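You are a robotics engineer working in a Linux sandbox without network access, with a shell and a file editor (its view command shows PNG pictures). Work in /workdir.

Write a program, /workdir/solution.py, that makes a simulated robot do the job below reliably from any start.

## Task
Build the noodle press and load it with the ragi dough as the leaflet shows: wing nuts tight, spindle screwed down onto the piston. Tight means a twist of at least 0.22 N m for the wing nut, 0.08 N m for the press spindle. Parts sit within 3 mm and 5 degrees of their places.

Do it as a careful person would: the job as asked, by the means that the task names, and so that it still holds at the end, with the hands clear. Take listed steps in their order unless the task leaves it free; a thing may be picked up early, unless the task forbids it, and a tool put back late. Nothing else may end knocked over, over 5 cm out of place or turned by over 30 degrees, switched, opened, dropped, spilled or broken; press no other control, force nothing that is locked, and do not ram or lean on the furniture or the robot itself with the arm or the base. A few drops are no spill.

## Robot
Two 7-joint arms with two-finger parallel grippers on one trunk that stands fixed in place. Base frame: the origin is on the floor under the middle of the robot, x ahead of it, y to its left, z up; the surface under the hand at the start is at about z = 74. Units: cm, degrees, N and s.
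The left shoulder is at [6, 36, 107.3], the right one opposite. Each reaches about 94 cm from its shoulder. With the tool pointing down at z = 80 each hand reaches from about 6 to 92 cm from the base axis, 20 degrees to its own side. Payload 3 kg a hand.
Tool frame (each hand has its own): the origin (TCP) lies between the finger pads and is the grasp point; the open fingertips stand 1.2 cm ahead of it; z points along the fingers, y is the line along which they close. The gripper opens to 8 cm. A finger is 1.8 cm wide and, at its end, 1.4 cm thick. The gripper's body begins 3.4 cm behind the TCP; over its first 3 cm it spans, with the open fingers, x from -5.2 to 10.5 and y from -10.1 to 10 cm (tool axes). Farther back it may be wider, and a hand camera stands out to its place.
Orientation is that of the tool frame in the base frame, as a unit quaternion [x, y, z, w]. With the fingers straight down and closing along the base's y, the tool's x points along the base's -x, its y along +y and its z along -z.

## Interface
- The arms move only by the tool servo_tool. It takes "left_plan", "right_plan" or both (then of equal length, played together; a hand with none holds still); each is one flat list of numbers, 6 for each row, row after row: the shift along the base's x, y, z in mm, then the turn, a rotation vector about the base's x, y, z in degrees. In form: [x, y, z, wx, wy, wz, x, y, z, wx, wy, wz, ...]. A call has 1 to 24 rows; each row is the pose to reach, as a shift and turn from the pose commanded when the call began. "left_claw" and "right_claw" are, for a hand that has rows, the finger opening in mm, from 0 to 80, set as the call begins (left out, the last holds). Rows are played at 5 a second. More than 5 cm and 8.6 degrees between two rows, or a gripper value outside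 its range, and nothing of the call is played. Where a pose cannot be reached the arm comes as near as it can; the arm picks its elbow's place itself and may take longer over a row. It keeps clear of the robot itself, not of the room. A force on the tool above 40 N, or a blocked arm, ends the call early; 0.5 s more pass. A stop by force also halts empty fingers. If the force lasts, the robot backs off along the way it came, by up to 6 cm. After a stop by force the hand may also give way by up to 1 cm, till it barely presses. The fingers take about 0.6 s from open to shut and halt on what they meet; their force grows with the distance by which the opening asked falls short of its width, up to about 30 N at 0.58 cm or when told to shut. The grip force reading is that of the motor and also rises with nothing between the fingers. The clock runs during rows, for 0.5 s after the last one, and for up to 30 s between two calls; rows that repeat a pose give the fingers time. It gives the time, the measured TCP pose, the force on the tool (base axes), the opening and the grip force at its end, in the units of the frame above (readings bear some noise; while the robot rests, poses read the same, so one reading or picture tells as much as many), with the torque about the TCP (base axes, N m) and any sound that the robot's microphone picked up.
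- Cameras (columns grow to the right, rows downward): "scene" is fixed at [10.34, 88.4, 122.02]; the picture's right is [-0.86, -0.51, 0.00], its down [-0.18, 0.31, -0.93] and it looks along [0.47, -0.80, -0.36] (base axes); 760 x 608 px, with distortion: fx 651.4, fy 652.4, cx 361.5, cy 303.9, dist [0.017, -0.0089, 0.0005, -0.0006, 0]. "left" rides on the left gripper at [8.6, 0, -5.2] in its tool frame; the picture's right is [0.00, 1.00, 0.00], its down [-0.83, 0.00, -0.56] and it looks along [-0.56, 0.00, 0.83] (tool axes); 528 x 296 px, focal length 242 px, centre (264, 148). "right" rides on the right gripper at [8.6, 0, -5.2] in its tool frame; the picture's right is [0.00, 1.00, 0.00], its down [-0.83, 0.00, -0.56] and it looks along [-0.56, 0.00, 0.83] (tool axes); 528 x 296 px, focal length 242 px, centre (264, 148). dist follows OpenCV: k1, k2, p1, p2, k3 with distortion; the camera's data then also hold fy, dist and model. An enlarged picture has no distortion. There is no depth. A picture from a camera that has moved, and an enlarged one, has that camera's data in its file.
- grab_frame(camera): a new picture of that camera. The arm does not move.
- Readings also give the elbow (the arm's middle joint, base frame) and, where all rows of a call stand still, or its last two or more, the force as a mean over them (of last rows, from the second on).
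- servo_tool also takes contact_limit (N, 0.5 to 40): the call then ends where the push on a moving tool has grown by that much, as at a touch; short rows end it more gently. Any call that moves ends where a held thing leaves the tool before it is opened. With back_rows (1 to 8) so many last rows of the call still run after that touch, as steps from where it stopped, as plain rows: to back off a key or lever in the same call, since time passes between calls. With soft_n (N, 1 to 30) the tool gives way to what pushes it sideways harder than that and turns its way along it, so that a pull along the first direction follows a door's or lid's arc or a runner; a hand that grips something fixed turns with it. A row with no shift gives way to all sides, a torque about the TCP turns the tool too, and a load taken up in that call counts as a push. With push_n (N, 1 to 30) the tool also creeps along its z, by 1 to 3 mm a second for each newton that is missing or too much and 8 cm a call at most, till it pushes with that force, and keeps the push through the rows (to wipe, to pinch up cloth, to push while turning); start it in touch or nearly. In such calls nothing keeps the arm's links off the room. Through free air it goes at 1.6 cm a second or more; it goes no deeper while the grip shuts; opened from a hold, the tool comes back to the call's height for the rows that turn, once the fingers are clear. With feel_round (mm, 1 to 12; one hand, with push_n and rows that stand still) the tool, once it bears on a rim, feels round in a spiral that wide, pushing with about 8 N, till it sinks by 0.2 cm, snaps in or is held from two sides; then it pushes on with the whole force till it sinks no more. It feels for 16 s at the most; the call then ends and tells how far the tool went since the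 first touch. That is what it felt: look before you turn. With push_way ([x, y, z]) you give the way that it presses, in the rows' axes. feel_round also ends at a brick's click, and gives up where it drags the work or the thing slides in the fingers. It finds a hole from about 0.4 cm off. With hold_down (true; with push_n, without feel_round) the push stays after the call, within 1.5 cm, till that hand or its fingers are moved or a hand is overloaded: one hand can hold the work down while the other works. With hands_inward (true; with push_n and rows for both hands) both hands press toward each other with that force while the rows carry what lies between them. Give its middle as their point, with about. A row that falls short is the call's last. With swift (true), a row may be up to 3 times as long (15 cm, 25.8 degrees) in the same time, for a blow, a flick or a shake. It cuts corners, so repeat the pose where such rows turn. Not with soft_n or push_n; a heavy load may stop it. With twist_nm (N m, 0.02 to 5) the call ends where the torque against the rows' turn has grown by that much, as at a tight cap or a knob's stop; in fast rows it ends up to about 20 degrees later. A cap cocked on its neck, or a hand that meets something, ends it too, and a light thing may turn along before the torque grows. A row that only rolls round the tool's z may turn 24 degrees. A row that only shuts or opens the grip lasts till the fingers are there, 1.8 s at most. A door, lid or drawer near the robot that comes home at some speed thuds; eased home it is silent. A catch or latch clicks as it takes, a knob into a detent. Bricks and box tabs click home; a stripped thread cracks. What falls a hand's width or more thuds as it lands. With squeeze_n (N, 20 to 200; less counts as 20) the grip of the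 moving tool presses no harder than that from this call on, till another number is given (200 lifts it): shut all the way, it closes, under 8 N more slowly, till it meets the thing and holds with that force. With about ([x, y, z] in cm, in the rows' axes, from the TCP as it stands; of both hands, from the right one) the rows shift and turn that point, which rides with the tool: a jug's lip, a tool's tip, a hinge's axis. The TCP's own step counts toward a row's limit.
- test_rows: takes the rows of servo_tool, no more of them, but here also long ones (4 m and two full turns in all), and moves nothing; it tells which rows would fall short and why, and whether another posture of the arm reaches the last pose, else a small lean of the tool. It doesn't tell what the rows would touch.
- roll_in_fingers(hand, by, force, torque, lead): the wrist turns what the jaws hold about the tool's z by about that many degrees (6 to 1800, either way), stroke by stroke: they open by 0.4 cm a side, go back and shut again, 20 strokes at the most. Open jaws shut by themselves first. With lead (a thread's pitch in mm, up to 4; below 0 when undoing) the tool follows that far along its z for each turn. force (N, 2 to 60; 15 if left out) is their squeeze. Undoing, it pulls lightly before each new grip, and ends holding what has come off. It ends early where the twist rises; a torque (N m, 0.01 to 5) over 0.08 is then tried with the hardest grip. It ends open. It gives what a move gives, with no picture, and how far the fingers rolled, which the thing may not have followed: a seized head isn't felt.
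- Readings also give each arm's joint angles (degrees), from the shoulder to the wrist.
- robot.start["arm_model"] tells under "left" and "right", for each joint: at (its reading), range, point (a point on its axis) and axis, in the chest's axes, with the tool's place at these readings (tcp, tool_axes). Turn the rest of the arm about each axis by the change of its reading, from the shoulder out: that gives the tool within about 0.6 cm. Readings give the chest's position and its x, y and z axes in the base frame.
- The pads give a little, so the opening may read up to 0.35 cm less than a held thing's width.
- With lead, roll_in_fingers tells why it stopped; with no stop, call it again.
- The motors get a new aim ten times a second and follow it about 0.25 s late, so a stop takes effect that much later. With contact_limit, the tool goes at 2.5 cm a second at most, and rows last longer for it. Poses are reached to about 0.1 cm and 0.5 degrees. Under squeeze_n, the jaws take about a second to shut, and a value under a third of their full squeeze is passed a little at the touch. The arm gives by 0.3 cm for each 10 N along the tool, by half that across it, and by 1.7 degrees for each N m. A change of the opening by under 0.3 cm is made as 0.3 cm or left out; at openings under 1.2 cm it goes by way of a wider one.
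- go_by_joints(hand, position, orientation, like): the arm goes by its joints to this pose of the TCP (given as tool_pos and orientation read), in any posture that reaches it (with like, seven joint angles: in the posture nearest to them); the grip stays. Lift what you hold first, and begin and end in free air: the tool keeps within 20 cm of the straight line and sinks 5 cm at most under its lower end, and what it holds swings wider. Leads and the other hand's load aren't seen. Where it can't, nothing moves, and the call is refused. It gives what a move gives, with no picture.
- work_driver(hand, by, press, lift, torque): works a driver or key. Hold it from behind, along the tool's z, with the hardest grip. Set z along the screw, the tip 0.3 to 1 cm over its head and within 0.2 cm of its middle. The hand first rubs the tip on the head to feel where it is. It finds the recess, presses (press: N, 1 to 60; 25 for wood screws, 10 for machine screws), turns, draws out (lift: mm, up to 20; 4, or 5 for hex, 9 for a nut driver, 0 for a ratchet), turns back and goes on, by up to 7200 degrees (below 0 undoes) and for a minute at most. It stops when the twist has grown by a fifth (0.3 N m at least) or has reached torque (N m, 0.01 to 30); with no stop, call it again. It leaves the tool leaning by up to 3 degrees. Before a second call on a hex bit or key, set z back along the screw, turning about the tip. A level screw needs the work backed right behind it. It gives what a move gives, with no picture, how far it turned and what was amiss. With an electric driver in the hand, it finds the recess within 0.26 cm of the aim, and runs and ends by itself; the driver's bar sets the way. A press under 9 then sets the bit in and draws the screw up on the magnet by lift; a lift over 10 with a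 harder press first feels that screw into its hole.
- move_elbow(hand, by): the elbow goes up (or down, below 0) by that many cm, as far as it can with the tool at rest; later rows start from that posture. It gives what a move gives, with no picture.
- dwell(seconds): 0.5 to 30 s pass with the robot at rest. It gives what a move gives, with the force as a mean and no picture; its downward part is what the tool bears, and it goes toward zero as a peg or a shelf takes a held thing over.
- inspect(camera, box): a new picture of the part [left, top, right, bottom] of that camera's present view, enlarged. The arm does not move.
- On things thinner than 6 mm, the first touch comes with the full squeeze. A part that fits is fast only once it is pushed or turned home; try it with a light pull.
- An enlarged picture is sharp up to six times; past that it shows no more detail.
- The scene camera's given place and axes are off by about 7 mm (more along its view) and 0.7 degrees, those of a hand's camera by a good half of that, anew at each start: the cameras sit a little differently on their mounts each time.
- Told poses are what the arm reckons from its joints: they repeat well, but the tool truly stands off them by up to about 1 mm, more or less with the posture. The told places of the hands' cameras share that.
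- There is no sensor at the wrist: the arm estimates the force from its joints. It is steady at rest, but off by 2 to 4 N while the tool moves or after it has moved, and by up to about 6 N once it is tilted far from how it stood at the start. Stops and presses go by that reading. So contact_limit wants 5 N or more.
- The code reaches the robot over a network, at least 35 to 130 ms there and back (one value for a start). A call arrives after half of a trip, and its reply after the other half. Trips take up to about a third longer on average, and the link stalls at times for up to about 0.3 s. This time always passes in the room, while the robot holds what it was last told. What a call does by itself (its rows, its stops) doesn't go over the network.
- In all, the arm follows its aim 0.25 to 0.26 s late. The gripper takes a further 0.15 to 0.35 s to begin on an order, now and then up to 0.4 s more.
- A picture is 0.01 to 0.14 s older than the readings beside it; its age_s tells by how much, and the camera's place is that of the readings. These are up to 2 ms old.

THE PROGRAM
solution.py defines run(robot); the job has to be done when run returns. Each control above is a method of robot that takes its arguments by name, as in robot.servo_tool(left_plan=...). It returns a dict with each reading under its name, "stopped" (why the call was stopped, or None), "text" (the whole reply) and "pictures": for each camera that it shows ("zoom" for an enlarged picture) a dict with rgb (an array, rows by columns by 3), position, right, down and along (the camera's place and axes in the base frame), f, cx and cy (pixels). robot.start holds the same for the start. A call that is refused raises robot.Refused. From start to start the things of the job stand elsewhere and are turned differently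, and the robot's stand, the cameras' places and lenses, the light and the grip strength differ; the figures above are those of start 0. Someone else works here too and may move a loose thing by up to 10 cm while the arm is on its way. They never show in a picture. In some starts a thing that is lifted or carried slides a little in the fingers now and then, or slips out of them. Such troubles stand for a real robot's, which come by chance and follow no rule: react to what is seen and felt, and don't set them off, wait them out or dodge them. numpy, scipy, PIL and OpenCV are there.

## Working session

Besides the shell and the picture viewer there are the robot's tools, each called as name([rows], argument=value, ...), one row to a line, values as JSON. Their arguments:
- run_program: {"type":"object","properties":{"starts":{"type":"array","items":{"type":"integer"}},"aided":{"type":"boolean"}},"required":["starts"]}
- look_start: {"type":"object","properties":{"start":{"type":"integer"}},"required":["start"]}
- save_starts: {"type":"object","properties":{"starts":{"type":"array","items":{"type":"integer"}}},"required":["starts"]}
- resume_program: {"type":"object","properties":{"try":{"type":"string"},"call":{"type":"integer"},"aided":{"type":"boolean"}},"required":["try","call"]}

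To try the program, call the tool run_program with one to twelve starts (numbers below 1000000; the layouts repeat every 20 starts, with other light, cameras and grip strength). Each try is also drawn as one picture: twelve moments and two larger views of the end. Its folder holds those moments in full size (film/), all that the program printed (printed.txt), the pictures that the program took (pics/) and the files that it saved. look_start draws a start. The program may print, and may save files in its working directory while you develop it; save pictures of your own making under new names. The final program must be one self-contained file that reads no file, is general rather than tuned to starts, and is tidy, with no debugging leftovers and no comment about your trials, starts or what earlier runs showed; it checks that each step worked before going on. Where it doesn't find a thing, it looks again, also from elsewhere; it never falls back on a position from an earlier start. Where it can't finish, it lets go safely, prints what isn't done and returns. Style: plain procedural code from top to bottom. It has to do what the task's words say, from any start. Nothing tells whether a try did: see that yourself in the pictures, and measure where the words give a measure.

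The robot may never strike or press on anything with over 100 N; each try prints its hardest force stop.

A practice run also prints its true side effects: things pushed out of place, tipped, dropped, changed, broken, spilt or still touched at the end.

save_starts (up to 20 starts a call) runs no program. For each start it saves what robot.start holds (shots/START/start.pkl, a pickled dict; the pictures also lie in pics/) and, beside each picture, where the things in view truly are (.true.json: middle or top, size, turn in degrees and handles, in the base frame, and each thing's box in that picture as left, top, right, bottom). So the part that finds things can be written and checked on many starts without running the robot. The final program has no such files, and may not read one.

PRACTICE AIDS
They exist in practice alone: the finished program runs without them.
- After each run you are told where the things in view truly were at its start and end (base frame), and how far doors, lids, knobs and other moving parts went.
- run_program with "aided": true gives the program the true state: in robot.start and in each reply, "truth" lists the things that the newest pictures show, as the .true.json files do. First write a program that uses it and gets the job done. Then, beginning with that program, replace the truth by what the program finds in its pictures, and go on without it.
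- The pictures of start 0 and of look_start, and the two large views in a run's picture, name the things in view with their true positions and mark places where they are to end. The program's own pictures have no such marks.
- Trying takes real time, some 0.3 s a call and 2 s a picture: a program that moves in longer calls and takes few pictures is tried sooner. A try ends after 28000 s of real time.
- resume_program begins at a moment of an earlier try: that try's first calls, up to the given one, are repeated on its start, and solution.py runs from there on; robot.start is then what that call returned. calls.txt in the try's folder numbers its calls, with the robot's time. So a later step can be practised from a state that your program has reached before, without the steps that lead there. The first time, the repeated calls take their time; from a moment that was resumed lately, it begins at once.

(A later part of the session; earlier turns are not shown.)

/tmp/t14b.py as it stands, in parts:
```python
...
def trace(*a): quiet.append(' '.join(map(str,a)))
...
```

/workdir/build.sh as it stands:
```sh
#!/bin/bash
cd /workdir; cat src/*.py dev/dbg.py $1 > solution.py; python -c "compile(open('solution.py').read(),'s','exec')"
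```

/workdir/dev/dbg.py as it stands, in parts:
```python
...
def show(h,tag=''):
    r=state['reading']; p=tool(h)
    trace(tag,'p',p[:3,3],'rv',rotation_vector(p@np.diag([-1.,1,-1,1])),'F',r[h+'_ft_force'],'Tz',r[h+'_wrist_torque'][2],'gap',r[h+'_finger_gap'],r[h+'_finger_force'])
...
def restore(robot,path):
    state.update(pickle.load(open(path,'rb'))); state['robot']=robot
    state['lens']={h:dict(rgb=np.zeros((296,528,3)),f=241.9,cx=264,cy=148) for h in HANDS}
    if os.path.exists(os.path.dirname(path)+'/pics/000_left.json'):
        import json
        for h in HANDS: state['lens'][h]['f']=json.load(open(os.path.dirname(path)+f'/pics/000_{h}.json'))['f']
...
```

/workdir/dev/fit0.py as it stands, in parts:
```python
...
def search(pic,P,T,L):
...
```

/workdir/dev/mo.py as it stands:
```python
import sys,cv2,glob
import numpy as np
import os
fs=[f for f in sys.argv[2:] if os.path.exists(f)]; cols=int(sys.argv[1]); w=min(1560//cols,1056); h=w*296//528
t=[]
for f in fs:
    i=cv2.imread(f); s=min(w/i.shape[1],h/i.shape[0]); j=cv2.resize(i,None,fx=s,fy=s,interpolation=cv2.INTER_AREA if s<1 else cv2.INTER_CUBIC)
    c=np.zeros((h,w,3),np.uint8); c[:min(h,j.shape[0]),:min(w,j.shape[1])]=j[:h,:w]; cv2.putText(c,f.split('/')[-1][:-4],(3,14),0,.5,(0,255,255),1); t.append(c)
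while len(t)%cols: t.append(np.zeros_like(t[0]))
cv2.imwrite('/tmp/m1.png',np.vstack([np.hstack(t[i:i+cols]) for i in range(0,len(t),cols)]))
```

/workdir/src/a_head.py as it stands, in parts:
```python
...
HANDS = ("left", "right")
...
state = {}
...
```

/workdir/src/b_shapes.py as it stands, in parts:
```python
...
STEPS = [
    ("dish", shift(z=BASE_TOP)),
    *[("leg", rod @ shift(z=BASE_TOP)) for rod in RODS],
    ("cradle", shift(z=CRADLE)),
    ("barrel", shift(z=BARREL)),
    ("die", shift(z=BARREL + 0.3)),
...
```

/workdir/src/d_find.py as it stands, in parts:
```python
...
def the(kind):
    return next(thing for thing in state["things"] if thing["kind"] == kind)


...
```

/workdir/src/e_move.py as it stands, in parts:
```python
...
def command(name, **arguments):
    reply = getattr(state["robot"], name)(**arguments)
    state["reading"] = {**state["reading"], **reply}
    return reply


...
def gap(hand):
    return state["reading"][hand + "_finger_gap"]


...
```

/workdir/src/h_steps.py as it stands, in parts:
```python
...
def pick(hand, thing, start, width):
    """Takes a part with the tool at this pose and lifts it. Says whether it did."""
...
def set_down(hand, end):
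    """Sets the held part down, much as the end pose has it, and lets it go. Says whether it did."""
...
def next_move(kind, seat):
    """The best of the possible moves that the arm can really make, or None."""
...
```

```bash
cd /workdir && echo S11; awk -F'[][ ]' '$2>=770' runs/041_start11/trace.txt | cut -c1-220; grep relay runs/041_start11/trace.txt; echo S14;  awk -F'[][ ]' '$2>=829' runs/041_start14/trace.txt | cut -c1-220;  echo S6;  awk -F'[][ ]' '$2>=835' runs/041_start6/trace.txt | grep -v "tighten\|stroke" | cut -c1-220
```

```text
S11
[772 1092] tighten [0.67, 0.71, 0.53] wanted 0.61 yaw 24
[776 1096] tighten [0.85, 0.75, 0.67] wanted 0.61 yaw 22
[779 1099] seated wing nut   0.04  -0.07   0.07 rv [0.23 0.64 0.38] 0.84
[779 1099] saved s14 at call 779
[779 1099] ===== 15 wing nut
[220 307] relay barrel right cost -0.59 lean 0 tool 0>0 width 5.5 [45.  18.5 79.6]
[397 529] relay sleeve left cost 0.53 lean 0 tool 26>26 width 1.8 [ 51.   -13.    79.79]
[498 663] relay wing nut left cost -0.31 lean 26 tool 13>51 width 4.1 [ 48.37 -11.21  76.18]
[633 873] relay wing nut left cost -0.43 lean 10 tool 23>57 width 4.1 [ 51.52 -11.02  75.93]
S14
[829 1184] seated wing nut   0.02  -0.06   0.10 rv [-0.05  0.63  1.96] 0.82
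[829 1184] saved s14 at call 829
[829 1184] ===== 15 wing nut
[829 1184] relay wing nut left cost -0.44 lean 10 tool 23>56 width 4.1 [36.28 -1.54 75.93]
[834 1190] sight wing nut   0.08   0.06  -0.07 rv [ 0.19 -2.75 -0.92] 0.95
[836 1192] sight wing nut   0.00   0.05   0.13 rv [ 0.79  0.09 -0.58] 0.92
[838 1196] gripped p [44.61 20.14 75.86] rv [ -4.07 -23.62 -25.48] F [-0.4, -1.0, -2.1] Tz -0.16 gap 4.03 23.6
[839 1196] held wing nut   0.00   0.00  -0.05 rv [-0.53 -1.49  0.07] 0.97 gap 4.03 TRUE err [-20.19  -6.39  -7.94] in tool [-20.31  -6.34  -6.89] tilt 0/88.4
[841 1197] held wing nut   0.00   0.02   0.01 rv [ 0.26  0.49 -0.6 ] 0.93 gap 4.03 TRUE err [-19.22  -6.45  -5.27] in tool [-19.33  -6.39  -4.2 ] tilt 0/88.4
[844 1204] held wing nut   0.00  -0.05   0.12 rv [-0.3   0.6   1.03] 0.94 gap 4.03 TRUE err [ 8.77 21.61 -8.46] in tool [ 8.67 21.62 -7.27] tilt 0/10.7
[846 1208] STOP stopped in row 9 (left hand): the force on the tool changed by as much as was asked; the commanded p
[846 1208] put -0.19 p [36.42 -1.67 75.81] rv [ 30.31  49.52 -56.25] F [-4.6, -0.7, -0.3] Tz -0.26 gap 4.03 24.0
[857 1226] sight wing nut   0.21  -0.29   0.14 rv [-0.    0.02  0.23] 0.94
[859 1229] sight wing nut   0.12  -0.03   0.11 rv [0.04 0.02 0.47] 0.82
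[861 1233] gripped p [35.89 -0.77 75.54] rv [ 0.12  0.   30.13] F [0.0, 1.8, -2.0] Tz 0.03 gap 1.67 24.2
[862 1233] held wing nut   0.01   0.05  -0.03 rv [-0.96 -0.83  0.73] 0.88 gap 1.67 TRUE err [-21.5   -3.13 -15.08] in tool [-21.45  -3.09 -14.65] tilt 0/1.3
[863 1234] STOP stopped in row 3 (right hand): the held thing left the tool; the commanded pose is now the measured 
[879 1254] spot find wing nut [36.59 -2.15 74.86] lean 90 0.73
[879 1254] spot find wing nut [35.26 -3.43 75.04] lean 0 0.25
[879 1254] spot find wing nut [37.83 -1.68 75.1 ] lean 0 0.22
[879 1254] LOOKED wing nut True near [35.84 -0.77 74.  ] est [36.59 -2.15 74.86] 90 [([66.1, 1.3, 90.2], 0), ([56.0, 7.3, 90.2], 0)]
[879 1254] relay wing nut left cost -0.32 lean 18 tool 46>26 width 4.1 [38.57 11.35 76.2 ]
[888 1272] sight wing nut   0.11  -0.02  -0.08 rv [-0.18  0.25 -0.68] 0.93
[890 1274] sight wing nut  -0.00   0.01  -0.02 rv [0.18 0.13 0.46] 0.93
[892 1278] gripped p [36.95 -2.56 75.6 ] rv [ 23.45  41.87 -55.5 ] F [-2.7, -2.4, -0.7] Tz -0.02 gap 4.07 24.2
[893 1278] held wing nut  -0.00   0.03   0.02 rv [-0.42  0.53  0.05] 0.94 gap 4.07 TRUE err [  9.61  21.31 -12.2 ] in tool [  9.53  21.37 -11.21] tilt 0/89.6
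[895 1279] held wing nut  -0.00  -0.03   0.01 rv [-0.25 -2.76  0.41] 0.85 gap 4.07 TRUE err [  7.46  21.32 -10.11] in tool [ 7.32 21.36 -9.12] tilt 0/87.6
[898 1284] held wing nut  -0.00   0.01  -0.20 rv [ 0.18 -0.97 -0.84] 0.92 gap 4.07 TRUE err [-19.2    7.74  -3.67] in tool [-19.35   7.79  -2.88] tilt 0/14.8
[899 1286]    > servo_tool left hand out of reach, approached as far as the arm can: row 2 (row 2: joint 6 at its end (1 is at the shoulder); short by 1.4 cm and 0.0 degrees)
[900 1288]    > servo_tool left hand out of reach, approached as far as the arm can: row 8 (row 8: joint 6 at its end (1 is at the shoulder); short by 0.3 cm and 1.0 degrees)
[901 1289]    > servo_tool left hand out of reach, approached as far as the arm can: row 4 (row 4: joint 6 at its end (1 is at the shoulder); short by 0.3 cm and 0.0 degrees)
[901 1289] put 0.81 p [38.72 11.22 76.83] rv [ -8.12 -23.43 -38.97] F [0.3, -2.1, -0.6] Tz 0.06 gap 4.07 24.4
[902 1295]    > servo_tool left hand out of reach, approached as far as the arm can: row 2 (row 2: joint 6 at its end (1 is at the shoulder); short by 0.8 cm and 0.0 degrees)
[903 1296]    > servo_tool left hand out of reach, approached as far as the arm can: row 1 (row 1: joint 6 at its end (1 is at the shoulder); short by 4.0 cm and 0.0 degrees)
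S6
[840 1209] sight wing nut  -0.05  -0.06   0.13 rv [-0.02 -0.03  1.5 ] 0.88
[842 1212] sight wing nut  -0.11  -0.03   0.13 rv [-0.01 -0.02 -1.54] 0.88
[844 1216] gripped p [ 33.5  -13.14  75.53] rv [  0.13  -0.   -93.  ] F [-0.3, -1.5, -0.1] Tz 0.03 gap 1.65 45.4
[845 1216] held wing nut   0.00   0.09  -0.04 rv [-0.49 -0.59  0.27] 0.80 gap 1.65 TRUE err [ 0.02 -0.06  0.03] in tool [ 0.04 -0.    0.43] tilt 0/0.8
[847 1217] held wing nut   0.00   0.03   0.04 rv [ 1.49  0.45 -0.34] 0.86 gap 1.65 TRUE err [-0.04 -0.04  0.02] in tool [-0.02  0.04  0.46] tilt 0/1.1
[849 1224] STOP stopped in row 6 (left hand): the held thing left the tool; the commanded pose is now the measured o
[849 1224]    > servo_tool heard: thud
[866 1246] spot find wing nut [61.74 27.22 75.1 ] lean 0 0.46
[866 1246] spot find wing nut [67.32 21.44 74.81] lean 90 0.18
[866 1246] spot find wing nut [68.14 16.67 75.06] lean 0 0.18
[866 1246] spot find_leaning wing nut [62.5  26.94 74.75] lean 58 0.75
[866 1246] spot find_leaning wing nut [67.05 31.36 78.34] lean 69 0.26
[866 1246] spot find_leaning wing nut [46.83 24.84 84.26] lean 23 0.26
[866 1246] LOOKED wing nut True near [55.99 30.3  74.  ] est [62.5  26.94 74.75] 58 [([53.3, 19.7, 90.2], 0), ([62.5, 27.0, 74.7], 122)]
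[866 1246] relay wing nut left cost 1.40 lean 90 tool 0>0 width 4.1 [ 43.06 -13.12  75.38]
[869 1262] elbow [-2.2, -27.4, 48.0, 161.8, 30.6, 41.5, 34.3] [-3.4, 29.53, 137.9] [  3.67  37.98 139.86]
[871 1264] sight wing nut   0.05   0.08   0.06 rv [ 1.15 -1.25  0.62] 0.96
[873 1266] sight wing nut  -0.02   0.13  -0.09 rv [0.42 0.45 0.23] 0.94
[875 1270] gripped p [33.1  13.18 75.32] rv [ 0.46  1.38 14.7 ] F [-1.7, -2.6, -1.0] Tz 0.01 gap 4.03 44.9
[876 1270] held wing nut   0.01   0.03  -0.04 rv [-0.29 -0.48 -0.53] 0.86 gap 4.03 TRUE err [-21.39   1.32 -15.8 ] in tool [-20.85   1.35 -15.34] tilt 0/89.1
[878 1272] held wing nut   0.01  -0.04  -0.00 rv [ 0.07 -0.28  0.33] 0.87 gap 4.03 TRUE err [-21.47   1.31 -12.77] in tool [-20.93   1.31 -12.32] tilt 0/89.4
[880 1280] elbow [4.6, 56.4, 51.8, 106.8, -60.0, 49.3, -76.1] [34.51, 27.19, 120.52] [ 21.55  15.35 127.33]
[882 1281] held wing nut   0.01   0.04   0.03 rv [-0.14  0.23  0.  ] 0.90 gap 4.0 TRUE err [ 18.05 -28.95 -12.29] in tool [ 18.6  -28.91 -11.8 ] tilt 0/89.6
[884 1285] STOP stopped in row 8 (left hand): the force on the tool changed by as much as was asked; the commanded p
[884 1285] put -0.12 p [ 43.06 -13.12  75.29] rv [   0.17   -0.   -164.6 ] F [-0.9, -2.0, 0.5] Tz 0.07 gap 4.0 44.4
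[886 1288] relay wing nut left cost -0.44 lean 10 tool 23>57 width 4.1 [ 44.01 -12.64  75.93]
[893 1299] sight wing nut  -0.13   0.05  -0.25 rv [ 0.35  0.28 -0.39] 0.95
[895 1302] sight wing nut   0.01   0.08   0.18 rv [ 0.32 -0.73  0.72] 0.90
[897 1306] gripped p [ 43.25 -12.94  75.56] rv [  3.24 -23.72  15.16] F [-1.6, -1.6, -0.9] Tz 0.05 gap 4.05 44.9
[898 1306] held wing nut   0.00   0.00  -0.06 rv [-0.98 -0.62 -0.16] 0.92 gap 4.05 TRUE err [-22.42  28.82  -6.75] in tool [-22.7   28.81  -5.94] tilt 0/89.1
[900 1307] held wing nut   0.00  -0.00   0.03 rv [-0.61  0.14  0.05] 0.92 gap 4.05 TRUE err [-21.19  28.83  -3.94] in tool [-21.46  28.82  -3.1 ] tilt 0/89.2
[903 1313] held wing nut   0.00   0.04   0.06 rv [0.79 0.49 0.96] 0.80 gap 4.05 TRUE err [ -4.88  20.86 -29.1 ] in tool [ -5.14  20.89 -28.19] tilt 0/9.8
[905 1317] STOP stopped in row 7 (left hand): the force on the tool changed by as much as was asked; the commanded p
[905 1317] put -0.15 p [ 44.1  -12.64  75.81] rv [-16.23  54.64  33.2 ] F [-1.3, -1.0, 1.6] Tz 0.08 gap 4.05 44.6
[914 1329] sight wing nut  -0.07   0.17   0.09 rv [ 0.01 -0.02  1.37] 0.92
[916 1332] sight wing nut  -0.12   0.02   0.15 rv [ 0.   -0.03  0.28] 0.89
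[918 1336] gripped p [ 43.91 -12.74  75.51] rv [ -0.12   0.   -53.9 ] F [-1.4, -2.3, -1.2] Tz 0.16 gap 1.65 44.8
[919 1336] held wing nut   0.00   0.07   0.00 rv [-1.22 -0.66  0.65] 0.89 gap 1.65 TRUE err [ 20.67  26.59 -15.17] in tool [ 20.66  26.67 -14.76] tilt 0/1.4
[921 1337] held wing nut   0.00  -0.01  -0.00 rv [ 0.81 -0.28 -0.56] 0.88 gap 1.65 TRUE err [ 20.68  26.63 -12.09] in tool [ 20.68  26.7  -11.68] tilt 0/1.1
[922 1342] STOP stopped in row 20 (left hand): the held thing left the tool; the commanded pose is now the measured 
[922 1342]    > servo_tool heard: thud
[941 1373] spot find wing nut [25.13  4.1  74.92] lean 90 0.69
[941 1373] spot find wing nut [26.55  3.81 75.08] lean 0 0.27
[941 1373] spot find wing nut [22.74 17.65 74.84] lean 90 0.22
[941 1373] spot find_leaning wing nut [25.12  4.11 74.93] lean 90 0.69
[941 1373] spot find_leaning wing nut [47.22 25.27 87.2 ] lean 60 0.50
[941 1373] spot find_leaning wing nut [34.89  3.28 76.37] lean 65 0.36
[941 1373] LOOKED wing nut True near [33.15 16.83 74.  ] est [25.13  4.1  74.92] 90 [([53.3, 19.7, 90.2], 0), ([62.5, 27.0, 74.7], 122)]
[941 1373] relay wing nut right cost 1.90 lean 90 tool 0>0 width 1.4 [ 45.35 -18.88  75.31]
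[946 1390] sight wing nut  -0.05  -0.02  -0.04 rv [ 0.4  -0.04 -0.08] 0.94
[948 1392] sight wing nut   0.05  -0.05  -0.01 rv [0.25 0.1  0.23] 0.92
[950 1400] gripped p [25.18  4.48 75.32] rv [  0.46   0.   -10.21] F [1.6, -0.4, 0.8] Tz 0.05 gap 1.38 45.4
[951 1400] held wing nut  -0.00   0.04  -0.01 rv [-0.37  0.39  0.91] 0.85 gap 1.38 TRUE err [-25.03  20.37 -15.13] in tool [-24.97  20.08 -14.74] tilt 0/89.0
[953 1402] held wing nut  -0.00   0.03   0.03 rv [-0.91  1.07  0.11] 0.84 gap 1.38 TRUE err [-25.06  20.32 -12.19] in tool [-24.99  20.07 -11.76] tilt 0/88.2
[956 1406] held wing nut  -0.00  -0.10   0.04 rv [ 0.3  -0.62 -0.5 ] 0.90 gap 1.38 TRUE err [ 33.6   20.97 -12.51] in tool [ 33.67  20.61 -12.04] tilt 0/89.0
[958 1410] STOP stopped in row 6 (right hand): the force on the tool changed by as much as was asked; the commanded 
[958 1410] put -0.02 p [ 45.44 -18.83  75.33] rv [  0.37   0.12 -70.62] F [0.2, -1.3, -0.5] Tz 0.03 gap 1.38 45.4
[960 1413] relay wing nut right cost -0.37 lean 18 tool 23>50 width 4.1 [ 43.93 -12.66  76.08]
[965 1418] sight wing nut   0.01  -0.03   0.09 rv [-0.63  0.73  0.41] 0.95
[967 1422] sight wing nut   0.02   0.01   0.06 rv [0.01 0.12 0.14] 0.95
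[969 1426] gripped p [ 44.48 -19.23  75.65] rv [  3.36 -22.49  19.47] F [0.7, -0.7, -0.3] Tz -0.05 gap 4.05 44.7
[970 1426] held wing nut   0.00   0.01  -0.01 rv [ 0.49  0.1  -0.58] 0.93 gap 4.05 TRUE err [-25.26  33.48  -6.41] in tool [-25.45  33.57  -5.49] tilt 0/89.4
[972 1427] held wing nut   0.00   0.00   0.01 rv [-0.11  1.04 -0.46] 0.96 gap 4.05 TRUE err [-24.12  33.53  -3.67] in tool [-24.29  33.63  -2.73] tilt 0/89.6
[973 1431] elbow [-16.3, 40.2, 57.1, 106.5, -24.7, 104.2, 17.3] [30.8, -35.99, 128.61] [ 23.24 -24.55 132.62]
[975 1433] held wing nut   0.00  -0.01   0.02 rv [-0.04 -0.77  0.16] 0.93 gap 4.05 TRUE err [ -8.85  19.27 -29.41] in tool [ -9.03  19.36 -28.46] tilt 0/17.4
[977 1437] STOP stopped in row 7 (right hand): the force on the tool changed by as much as was asked; the commanded 
[977 1437] put -0.03 p [ 43.95 -12.69  76.06] rv [-17.26  49.12  36.45] F [3.4, 0.0, -2.4] Tz -0.15 gap 4.05 45.6
[988 1455] sight wing nut   0.07  -0.10   0.08 rv [-0.02 -0.02  0.18] 0.91
[990 1458] sight wing nut  -0.13  -0.01   0.15 rv [-0.02 -0.03  0.25] 0.88
[992 1462] gripped p [ 43.68 -13.    75.58] rv [ -0.36  -0.24 -50.82] F [-0.4, -1.3, -1.3] Tz 0.2 gap 1.65 45.2
[993 1462] held wing nut   0.00   0.05  -0.03 rv [-0.72 -0.58  0.99] 0.91 gap 1.65 TRUE err [ 19.14  28.02 -15.3 ] in tool [ 19.18  28.06 -14.84] tilt 0/0.9
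[995 1463] held wing nut   0.00   0.01  -0.01 rv [-0.12  0.02 -0.06] 0.88 gap 1.65 TRUE err [ 19.13  28.03 -12.29] in tool [ 19.18  28.08 -11.84] tilt 0/1.0
[999 1472] held wing nut   0.00  -0.04   0.02 rv [-0.87  0.03 -0.85] 0.90 gap 1.65 TRUE err [ -0.11 -11.62   2.57] in tool [ -0.06 -11.6    3.04] tilt 0/1.1
[1001 1472] press  -0.02   0.03   0.00 rv [0.01 0.   0.08] 0.86
[1002 1473] err [-0.01 -0.02  0.47] [ 0.36 -0.13  0.01]
[1003 1476] STOP stopped in row 8 (left hand): the force on the tool changed by as much as was asked; the commanded p
[1004 1477] STOP stopped in row 4 (left hand): the force on the tool changed by as much as was asked; the commanded p
[1004 1477] touch -0.16 p [43.13 25.64 91.42] rv [-1.32 -0.96 59.07] F [-0.7, -2.7, 0.1] Tz 0.12 gap 1.65 45.0
[1006 1482] turned -0.21 p [43.1  25.49 91.37] rv [ -0.84  -2.4  -61.07] F [-1.9, -7.5, 1.0] Tz 0.03 gap 1.65 45.0
[1007 1485] turned -0.26 p [42.96 25.56 91.32] rv [ -1.43   2.32 178.83] F [-4.5, -2.8, 0.0] Tz 0.03 gap 1.65 44.8
[1008 1487] pull 0.00 p [42.97 25.56 91.32] rv [ -1.79   2.32 178.83] F [0.4, -5.9, -12.1] Tz 0.02 gap 1.65 44.5
[1081 1622] STOP stopped in row 8 (left hand): the torque grew by the amount asked; the commanded pose is now the mea
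[1111 1653] seated wing nut   0.01  -0.10   0.09 rv [0.23 0.77 3.22] 0.73
[1111 1653] saved s14 at call 1111
[1111 1653] ===== 15 wing nut
```

```bash
cd /workdir && ls runs/041_start18/pics | wc -l; ls runs/041_start18/pics | sed -n 1,8p; ls runs/041_start18/film; cat dev/t14.py | head -40; python dev/mo.py 2 runs/041_start18/o083[13]*.jpg runs/041_start10/o063[02]*.jpg
```

```text
594
000_left.json
000_left.png
000_right.json
000_right.png
000_scene.json
000_scene.png
009_zoom.json
009_zoom.png
00_0s.png
01_47s.png
02_94s.png
03_183s.png
04_289s.png
05_443s.png
06_680s.png
07_840s.png
08_1040s.png
09_1281s.png
10_1587s.png
11_1902s.png
exec(open('dev/lib.py').read())
import copy
quiet=[]
def trace(*a): quiet.append(' '.join(map(str,a)))
def load(p):
    state.update(pickle.load(open(p,'rb')))
    if isinstance(state['room'],tuple):
        k=pickle.load(open(p.rsplit('/',1)[0]+'/known.pkl','rb'))
        state['room']=ConvexHull([t['pose'][:2,3] for t in k['things']]).equations
    state['beyond']=[]
def chain_of(kind,seat,only=None):
    for n in range(4):
        best=next((it for it in possible_moves(kind,seat) if it[1]),None)
        if best is None: return None
        th,(hand,start,end,width),direct=best
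        if direct: return n
        grip=inverse(start)@th['pose']; pose=end@grip
        pose=stood(pose) if lean(pose)<45 else pose
        th['pose']=rested(kind,pose,middle_of(kind,pose)[:2])
    return None
if __name__=='__main__':
    rng=np.random.default_rng(int(sys.argv[1]))
    load('runs/031_start1/s14.pkl'); t=time.time(); print(chain_of('wing nut',the('base')['pose']@STEPS[15][1]),time.time()-t,quiet); 
    for trial in range(int(sys.argv[2])):
        quiet.clear()
        run_=rng.choice(['031_start2','031_start1','031_start2','028_start7'])
        i=int(rng.choice([3,5,7,8,11,11,15,15,16]))
        if i==16: run_='031_start2'
        load(f'runs/{run_}/s{i-1:02d}.pkl'); kind,place=STEPS[i]
        th=[t for t in state['things'] if t['kind']==kind and 'place' not in t][0]
        base=the('base')['pose']
        while True:
            p=base[:2,3]+rng.uniform(-25,25,2)
            pose=shift(*p,74)@turn(z=rng.uniform(0,360))@RESTS[kind][0 if kind=='wing nut' else -1][0]
            if outside(p)<3 and cKDTree(cloud_of(others_than(th))).query(apply(pose,CLOUDS[kind]))[0].min()>0.25 and np.linalg.norm(p-base[:2,3])>9: break
        th['pose']=pose; t=time.time()
        n=chain_of(kind,base@place)
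        print(run_[-6:],kind,p.round(0),'r %.1f'%np.linalg.norm(p-base[:2,3]),'near %.1f'%cKDTree(cloud_of(others_than(th))).query(apply(pose,CLOUDS[kind]))[0].min(),'->',n,'%.1fs'%(time.time()-t),'|'.join(q.split('[')[0][6+len(kind):] for q in quiet))
```

View /tmp/m1.png

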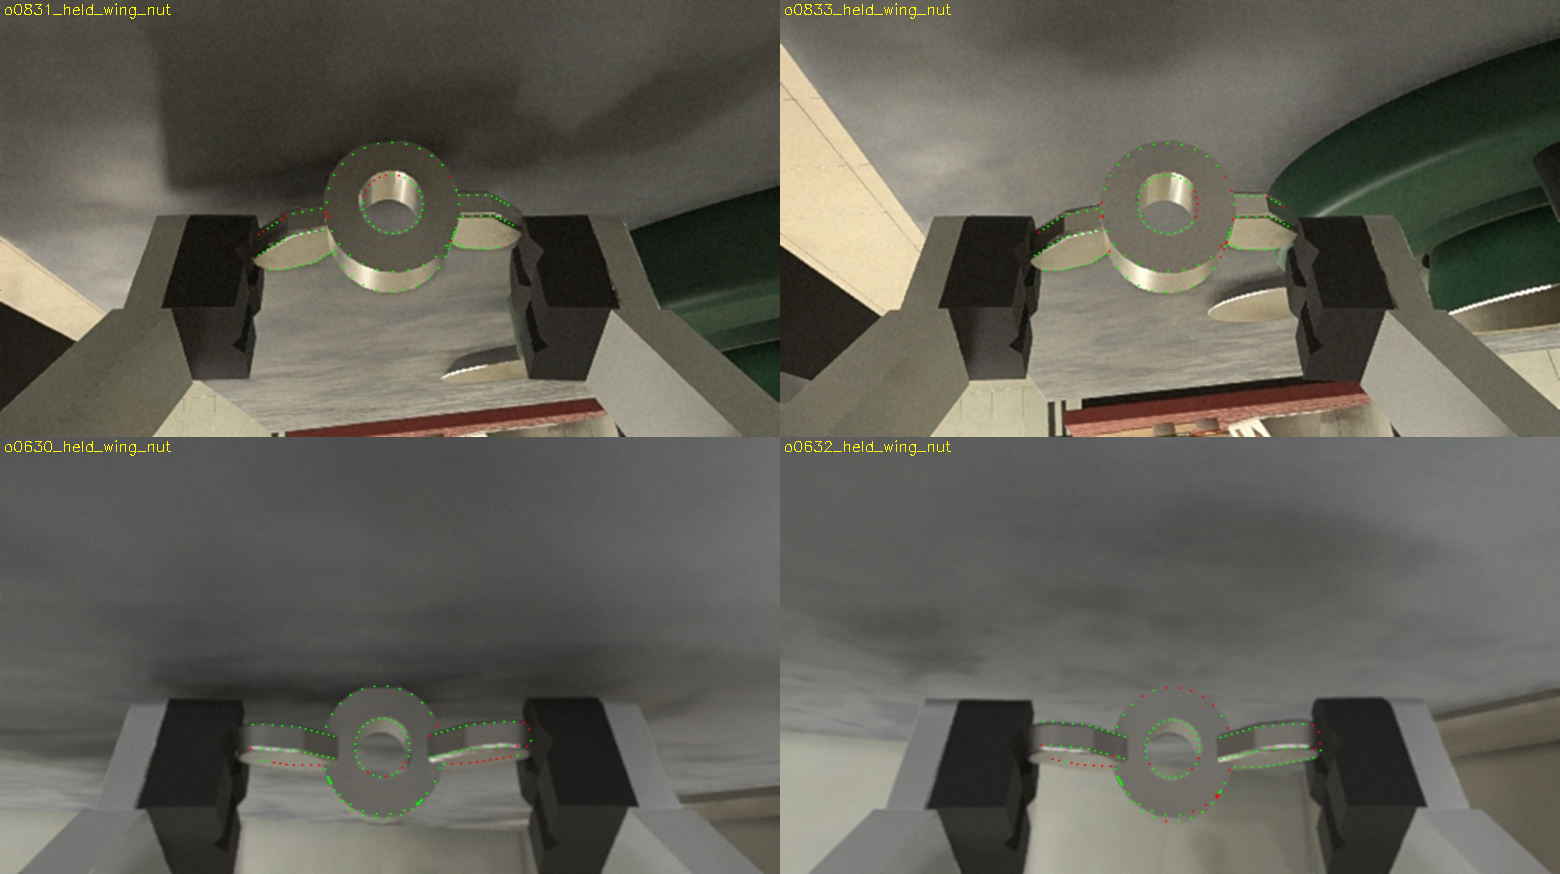

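```bash
cd /workdir && cat > dev/x18.py <<'E'
_set=set_fingers
def set_fingers(hand,opening,**o):
    if opening==0 and state['held'] and state['width']>4:
        if MODE=='light':
            for op in np.arange(4.16,3.9,-0.03):
                for more in (0.34,0): _set(hand,op+more)
                f=[command("dwell", seconds=0.5)[hand + "_finger_force"] for _ in range(2)]
                trace('light',op,gap(hand),f)
                if np.mean(f)>3: break
            return
        if MODE=='sq': return _set(hand,0,squeeze_n=20)
        if MODE=='open': return _set(hand,3.98)
    return _set(hand,opening,**o)
def run(robot):
    restore(robot,PKL); state['reading']={**state['reading'],**robot.start}; state['aim']={}
    kind,place=STEPS[N]
    thing,(hand,start,end,width),direct=next_move(kind,the('base')['pose']@place)
    if pick(hand,thing,start,width): set_down(hand,end)
    show(hand,'end')
    command('dwell',seconds=2)
PKL='/workdir/runs/041_start18/s14.pkl'; N=15; MODE='light'
E
./build.sh dev/x18.py
```

```text
(no output)
```

resume_program(try="041_start18", call=820, aided=true)

```text
start 18: the program ran to its end; ended at 1297 s after 36 calls; force stops 0; side effects: none; picture: runs/042_start18/film.png
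truly, at the start (base frame, cm): press base middle [48.7, 8.5, 82.0], turned -90.0 degrees; steel noodle dish middle [43.1, 30.1, 75.2], turned -84.0 degrees; barrel cradle middle [59.3, 29.5, 75.8], turned -93.0 degrees; head plate middle [76.8, 50.6, 75.0], turned -27.0 degrees; press barrel middle [56.5, -20.6, 77.0], turned 14.0 degrees; noodle die middle [62.6, -0.9, 74.6], turned 79.0 degrees; ragi dough middle [44.3, -6.7, 75.9], turned -83.0 degrees; brass piston middle [48.3, -17.1, 75.6], turned -180.0 degrees; black press leg middle [36.4, 5.5, 76.7], turned 124.0 degrees; steel press sleeve middle [66.5, 16.9, 77.1], turned 32.0 degrees; black press leg middle [35.8, -6.0, 76.7], turned -2.0 degrees; steel press sleeve middle [67.7, -11.1, 77.1], turned -168.0 degrees; black press leg middle [31.0, -3.0, 76.7], turned -23.0 degrees; steel press sleeve middle [56.0, -3.6, 77.1], turned -8.0 degrees; wing nut middle [35.3, 17.5, 74.9], turned 3.0 degrees; wing nut middle [78.6, -16.7, 74.9], turned -127.0 degrees
truly, at the end (base frame, cm): press base middle [48.7, 8.5, 82.0], turned -90.0 degrees; steel noodle dish middle [48.7, 8.5, 77.0], turned -174.0 degrees; barrel cradle middle [50.4, 8.5, 81.7], turned -90.0 degrees; head plate middle [50.3, 8.5, 89.3], turned -90.0 degrees; press barrel middle [48.7, 8.5, 83.9], turned 61.0 degrees; noodle die middle [48.6, 8.4, 81.8], turned 63.0 degrees; brass piston middle [48.6, 8.4, 86.1], turned -152.0 degrees; black press leg middle [45.3, 2.6, 78.5], turned 147.0 degrees; steel press sleeve middle [45.3, 14.4, 85.2], turned 18.0 degrees; black press leg middle [45.3, 14.4, 78.5], turned 14.0 degrees; steel press sleeve middle [55.5, 8.5, 85.2], turned -136.0 degrees; black press leg middle [55.5, 8.5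, 78.5], turned 4.0 degrees; steel press sleeve middle [45.3, 2.7, 85.2], turned -53.0 degrees; wing nut middle [37.5, 26.1, 74.9], turned -99.0 degrees; wing nut middle [45.3, 14.4, 90.1], turned -25.0 degrees; wing nut middle [55.5, 8.5, 90.2], turned 154.0 degrees
```

```bash
cd /workdir && cut -c1-200 runs/042_start18/trace.txt; sed -i "s/MODE='light'/MODE='full'/" dev/x18.py; ./build.sh dev/x18.py
```

```text
[820 1248] relay wing nut left cost 1.45 lean 90 tool 23>23 width 4.1 [37.16 26.04 75.7 ]
[825 1254] sight wing nut   0.04   0.11   0.11 rv [0.34 1.38 5.39] 0.90
[827 1257] sight wing nut   0.03   0.12  -0.19 rv [-0.08 -0.64 -0.04] 0.88
[828 1259] STOP stopped in row 6 (left hand): the force on the tool changed by as much as was asked; the commanded p
[833 1265] light 4.16 4.2 [1.6, 1.9]
[837 1270] light 4.13 4.15 [0.6, 0.5]
[841 1275] light 4.1 4.13 [3.2, 2.4]
[845 1280] light 4.069999999999999 4.01 [40.4, 40.3]
[845 1280] gripped p [35.13 17.03 75.78] rv [-13.21 -21.34 -85.62] F [-0.3, -0.5, -1.9] Tz 0.12 gap 4.01 40.3
[846 1280] held wing nut   0.00   0.05  -0.16 rv [-0.69 -0.73  0.98] 0.90 gap 4.01 TRUE err [ 0.11 -0.05 -0.07] in tool [0.77 0.03 0.64] tilt 90/89.7
[848 1281] held wing nut   0.01  -0.01  -0.02 rv [ 0.24 -0.38  0.21] 0.84 gap 4.01 TRUE err [ 0.18 -0.05 -0.08] in tool [0.83 0.03 0.61] tilt 90/89.1
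[851 1288] held wing nut   0.00  -0.05  -0.01 rv [0.36 0.02 0.65] 0.80 gap 4.01 TRUE err [ 0.06 -0.04  0.04] in tool [ 0.71 -0.02  0.73] tilt 89/89.1
[853 1291] STOP stopped in row 5 (left hand): the force on the tool changed by as much as was asked; the commanded p
[853 1291] put 0.11 p [37.08 26.1  75.81] rv [ 34.12  -2.09 170.41] F [0.4, -1.2, 0.6] Tz -0.17 gap 4.01 40.3
[855 1294] end p [37.05 26.1  79.81] rv [ 34.12  -2.26 170.41] F [0.8, -1.2, -3.1] Tz -0.16 gap 5.71 0.1
```

resume_program(try="041_start18", call=820, aided=true)

```text
start 18: the program ran to its end; ended at 1281 s after 22 calls; force stops 0; side effects: none; picture: runs/043_start18/film.png
truly, at the start (base frame, cm): press base middle [48.7, 8.5, 82.0], turned -90.0 degrees; steel noodle dish middle [43.1, 30.1, 75.2], turned -84.0 degrees; barrel cradle middle [59.3, 29.5, 75.8], turned -93.0 degrees; head plate middle [76.8, 50.6, 75.0], turned -27.0 degrees; press barrel middle [56.5, -20.6, 77.0], turned 14.0 degrees; noodle die middle [62.6, -0.9, 74.6], turned 79.0 degrees; ragi dough middle [44.3, -6.7, 75.9], turned -83.0 degrees; brass piston middle [48.3, -17.1, 75.6], turned -180.0 degrees; black press leg middle [36.4, 5.5, 76.7], turned 124.0 degrees; steel press sleeve middle [66.5, 16.9, 77.1], turned 32.0 degrees; black press leg middle [35.8, -6.0, 76.7], turned -2.0 degrees; steel press sleeve middle [67.7, -11.1, 77.1], turned -168.0 degrees; black press leg middle [31.0, -3.0, 76.7], turned -23.0 degrees; steel press sleeve middle [56.0, -3.6, 77.1], turned -8.0 degrees; wing nut middle [35.3, 17.5, 74.9], turned 3.0 degrees; wing nut middle [78.6, -16.7, 74.9], turned -127.0 degrees
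truly, at the end (base frame, cm): press base middle [48.7, 8.5, 82.0], turned -90.0 degrees; steel noodle dish middle [48.7, 8.5, 77.0], turned -174.0 degrees; barrel cradle middle [50.4, 8.5, 81.7], turned -90.0 degrees; head plate middle [50.3, 8.5, 89.3], turned -90.0 degrees; press barrel middle [48.7, 8.5, 83.9], turned 61.0 degrees; brass piston middle [48.6, 8.4, 86.1], turned -152.0 degrees; black press leg middle [45.3, 2.6, 78.5], turned 147.0 degrees; steel press sleeve middle [45.3, 14.4, 85.2], turned 18.0 degrees; black press leg middle [45.3, 14.4, 78.5], turned 14.0 degrees; steel press sleeve middle [55.5, 8.5, 85.2], turned -136.0 degrees; black press leg middle [55.5, 8.5, 78.5], turned 4.0 degrees; steel press sleeve middle [45.3, 2.7, 85.2], turned -53.0 degrees; wing nut middle [37.7, 26.0, 74.9], turned -98.0 degrees; wing nut middle [45.3, 14.4, 90.1], turned -25.0 degrees; wing nut middle [55.5, 8.5, 90.2], turned 154.0 degrees; press spindle middle [39.4, 43.0, 79.0], turned -42.0 degrees
```

```bash
cd /workdir && cut -c1-200 runs/043_start18/trace.txt | tail -7; cat > dev/x19.py <<'E'
def run(robot):
    restore(robot,PKL); state['reading']={**state['reading'],**robot.start}; state['aim']={}
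    for h in HANDS: show(h,h)
    trace([ (t['centre'],t.get('tilt')) for t in robot.start.get('truth',[]) if t['name']=='wing nut'])
    for i in range(5):
        r=command('grab_frame',camera='scene')
        trace([ (t['centre'],t.get('tilt')) for t in r.get('truth',[]) if t['name']=='wing nut'],r['clock'])
PKL='/workdir/runs/041_start18/s14.pkl'
E
./build.sh dev/x19.py; python - <<'E'
import json,glob
for f in sorted(glob.glob('/workdir/runs/041_start18/pics/83*'))+sorted(glob.glob('/workdir/runs/041_start18/*.json')): print(f)
E
ls runs/041_start18 | grep -v "^o\|pkl"
```

```text
[831 1262] held wing nut   0.01   0.00  -0.15 rv [-2.16  0.44  1.06] 0.86 gap 4.03 TRUE err [ 0.14 -0.11 -0.11] in tool [ 0.84 -0.02  0.61] tilt 92/89.0
[833 1264] held wing nut   0.00  -0.03   0.02 rv [-0.26  0.84  0.82] 0.82 gap 4.03 TRUE err [ 0.25 -0.03 -0.08] in tool [0.96 0.04 0.64] tilt 92/88.1
[836 1270] held wing nut   0.00  -0.06  -0.04 rv [ 0.77 -0.43  0.27] 0.81 gap 4.03 TRUE err [ 0.11 -0.05 -0.01] in tool [ 0.82 -0.05  0.67] tilt 91/89.2
[838 1274] STOP stopped in row 5 (left hand): the force on the tool changed by as much as was asked; the commanded p
[839 1275] STOP stopped in row 3 (left hand): the force on the tool changed by as much as was asked; the commanded p
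[839 1275] put 0.15 p [37.13 26.02 75.82] rv [ 33.95  -0.87 170.46] F [-0.3, 0.8, -0.9] Tz 0.04 gap 4.03 43.5
[841 1278] end p [37.15 26.05 79.75] rv [ 33.95  -1.04 170.46] F [0.6, -0.6, -2.3] Tz -0.1 gap 5.71 0.1
calls.txt
film
film.png
pics
printed.txt
solution.py
trace.txt
```

resume_program(try="041_start18", call=834, aided=true)

```text
start 18: the program crashed; ended at 1268 s after 1 calls; force stops 0; side effects: press nut0 is still touched; picture: runs/044_start18/film.png
truly, at the start (base frame, cm): press base middle [48.7, 8.5, 82.0], turned -90.0 degrees; steel noodle dish middle [43.1, 30.1, 75.2], turned -84.0 degrees; barrel cradle middle [59.3, 29.5, 75.8], turned -93.0 degrees; head plate middle [76.8, 50.6, 75.0], turned -27.0 degrees; press barrel middle [56.5, -20.6, 77.0], turned 14.0 degrees; noodle die middle [62.6, -0.9, 74.6], turned 79.0 degrees; ragi dough middle [44.3, -6.7, 75.9], turned -83.0 degrees; brass piston middle [48.3, -17.1, 75.6], turned -180.0 degrees; black press leg middle [36.4, 5.5, 76.7], turned 124.0 degrees; steel press sleeve middle [66.5, 16.9, 77.1], turned 32.0 degrees; black press leg middle [35.8, -6.0, 76.7], turned -2.0 degrees; steel press sleeve middle [67.7, -11.1, 77.1], turned -168.0 degrees; black press leg middle [31.0, -3.0, 76.7], turned -23.0 degrees; steel press sleeve middle [56.0, -3.6, 77.1], turned -8.0 degrees; wing nut middle [35.3, 17.5, 74.9], turned 3.0 degrees; wing nut middle [78.6, -16.7, 74.9], turned -127.0 degrees
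truly, at the end (base frame, cm): press base middle [48.7, 8.5, 82.0], turned -90.0 degrees; steel noodle dish middle [48.7, 8.5, 77.0], turned -174.0 degrees; barrel cradle middle [50.4, 8.5, 81.7], turned -90.0 degrees; head plate middle [50.3, 8.5, 89.3], turned -90.0 degrees; press barrel middle [48.7, 8.5, 83.9], turned 61.0 degrees; brass piston middle [48.6, 8.4, 86.1], turned -152.0 degrees; black press leg middle [45.3, 2.6, 78.5], turned 147.0 degrees; steel press sleeve middle [45.3, 14.4, 85.2], turned 18.0 degrees; black press leg middle [45.3, 14.4, 78.5], turned 14.0 degrees; steel press sleeve middle [55.5, 8.5, 85.2], turned -136.0 degrees; black press leg middle [55.5, 8.5, 78.5], turned 4.0 degrees; steel press sleeve middle [45.3, 2.7, 85.2], turned -53.0 degrees; wing nut middle [37.6, 26.3, 92.2], turned -98.0 degrees; wing nut middle [45.3, 14.4, 90.1], turned -25.0 degrees; wing nut middle [55.5, 8.5, 90.2], turned 154.0 degrees; press spindle middle [39.4, 43.0, 79.0], turned -42.0 degrees
Traceback (most recent call last):
  File "solution.py", line 1893, in run
    trace([ (t['centre'],t.get('tilt')) for t in r.get('truth',[]) if t['name']=='wing nut'],r['clock'])
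                                                                                             ~^^^^^^^^^
KeyError: 'clock'
```

```bash
cd /workdir && cat > dev/drops.py <<'E'
import re,glob,sys
for d in sorted(sum((glob.glob(f'/workdir/runs/{r}_start*') for r in sys.argv[1:]),[])):
    L=open(d+'/trace.txt').read().split('\n'); out=[]; n=0; g=None; last=None
    for i,l in enumerate(L):
        m=re.match(r'\[(\d+) (\d+)\] (.*)',l)
        if not m: continue
        c,t,s=int(m[1]),int(m[2]),m[3]
        if s.startswith('gripped'): n+=1; g=(t,re.search(r'gap (\S+)',s)[1]); k=0
        if s.startswith('held'):
            q=re.match(r'held (\D+?) +(-?\d\S+) +(\S+) +(\S+) rv \[(.*?)\] (\S+)',s); last=q[1]
            v=[float(q[j]) for j in (2,3,4)]; rv=[float(x) for x in q[5].split()]
            k+=1
            if k>1 and (abs(v[0])>0.25 or abs(v[2])>0.25 or max(map(abs,rv))>5): out.append('slide %s@%d gap %s %s %s'%(last,c,g[1],v,[round(x) for x in rv]))
        if 'left the tool' in s and g and last!='dough' and t-g[0]<60 and not any('pinch' in x for x in L[i:i+4]): out.append('DROP %s@%d gap %s after %ds'%(last,c,g[1],t-g[0]))
    print(d[-11:],n,'grips:','; '.join(out))
E
python dev/drops.py 031 032 033 041
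```

```text
/031_start0 13 grips: 
/031_start1 18 grips: 
/031_start2 21 grips: 
/031_start3 20 grips: 
/032_start0 13 grips: slide head plate@409 gap 3.29 [0.05, -0.08, 0.02] [-1, 0, 5]
/032_start3 21 grips: slide head plate@403 gap 3.33 [0.0, -0.0, 0.1] [0, 1, 9]
/032_start5 21 grips: 
/032_start6 13 grips: slide cradle@199 gap 1.18 [0.07, 0.05, 0.32] [-1, 1, -2]
/032_start8 23 grips: 
/032_start9 21 grips: 
/033_start0 8 grips: slide dough@289 gap 3.53 [-0.09, -0.0, 0.19] [0, -5, 0]
033_start10 19 grips: slide head plate@408 gap 3.34 [0.01, -0.05, 0.14] [0, 0, -8]; DROP wing nut@432 gap 4.06 after 5s
033_start11 9 grips: 
033_start12 24 grips: slide wing nut@566 gap 1.43 [-0.17, 0.0, 0.11] [3, 10, 1]; slide wing nut@570 gap 1.43 [-0.2, -0.02, -0.02] [4, 14, -1]
033_start13 21 grips: slide wing nut@583 gap 1.52 [-0.23, 0.04, 0.84] [4, -21, 2]; slide wing nut@587 gap 1.52 [-0.28, -0.07, 0.09] [-5, -1, -3]
033_start14 14 grips: slide wing nut@435 gap 1.42 [-0.1, 0.11, 0.17] [4, 8, 4]; slide wing nut@439 gap 1.42 [0.0, 0.06, -0.11] [-2, -5, 0]
033_start15 23 grips: DROP cradle@197 gap 1.2 after 1s; slide die@278 gap 4.5 [0.01, 0.08, 0.41] [0, 0, 0]; slide dough@372 gap 3.59 [-0.0, 0.03, 0.28] [0, 0, 0]; DROP wing nut@561 gap 4.03 after 7s; slide wing nut@758 gap 4.03 [0.02, -0.18, 0.02] [-8, 12, 5]; DROP wing nut@914 gap 1.63 after 6s
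/033_start6 17 grips: DROP sleeve@349 gap 1.75 after 1s
/041_start0 22 grips: 
041_start10 16 grips: DROP wing nut@634 gap 4.06 after 8s
041_start11 19 grips: 
041_start14 23 grips: slide head plate@460 gap 3.29 [0.05, 0.0, 0.04] [0, 0, -5]; slide wing nut@513 gap 4.05 [0.03, -0.03, -0.01] [-4, 10, 4]; DROP wing nut@532 gap 1.67 after 1s; DROP wing nut@863 gap 1.67 after 1s
041_start15 21 grips: DROP piston@363 gap 1.54 after 2s; slide head plate@503 gap 3.21 [0.02, -0.01, 0.55] [0, 0, -1]
041_start16 25 grips: DROP wing nut@664 gap 1.67 after 3s; DROP wing nut@914 gap 1.67 after 2s
041_start17 22 grips: 
041_start18 19 grips: slide wing nut@505 gap 4.03 [-0.18, -0.12, 0.19] [-9, 15, 4]; slide wing nut@713 gap 1.63 [0.07, 0.06, 0.24] [-1, -13, 5]; DROP wing nut@834 gap 4.01 after 5s
041_start19 29 grips: DROP leg@230 gap 2.26 after 2s; DROP sleeve@496 gap 1.76 after 1s; DROP sleeve@579 gap 1.71 after 3s; DROP wing nut@831 gap 1.66 after 3s; DROP wing nut@938 gap 4.05 after 7s; DROP wing nut@968 gap 1.66 after 3s
/041_start6 30 grips: DROP leg@212 gap 2.25 after 2s; DROP sleeve@544 gap 1.75 after 6s; DROP wing nut@849 gap 1.65 after 8s; DROP wing nut@922 gap 1.65 after 6s
```

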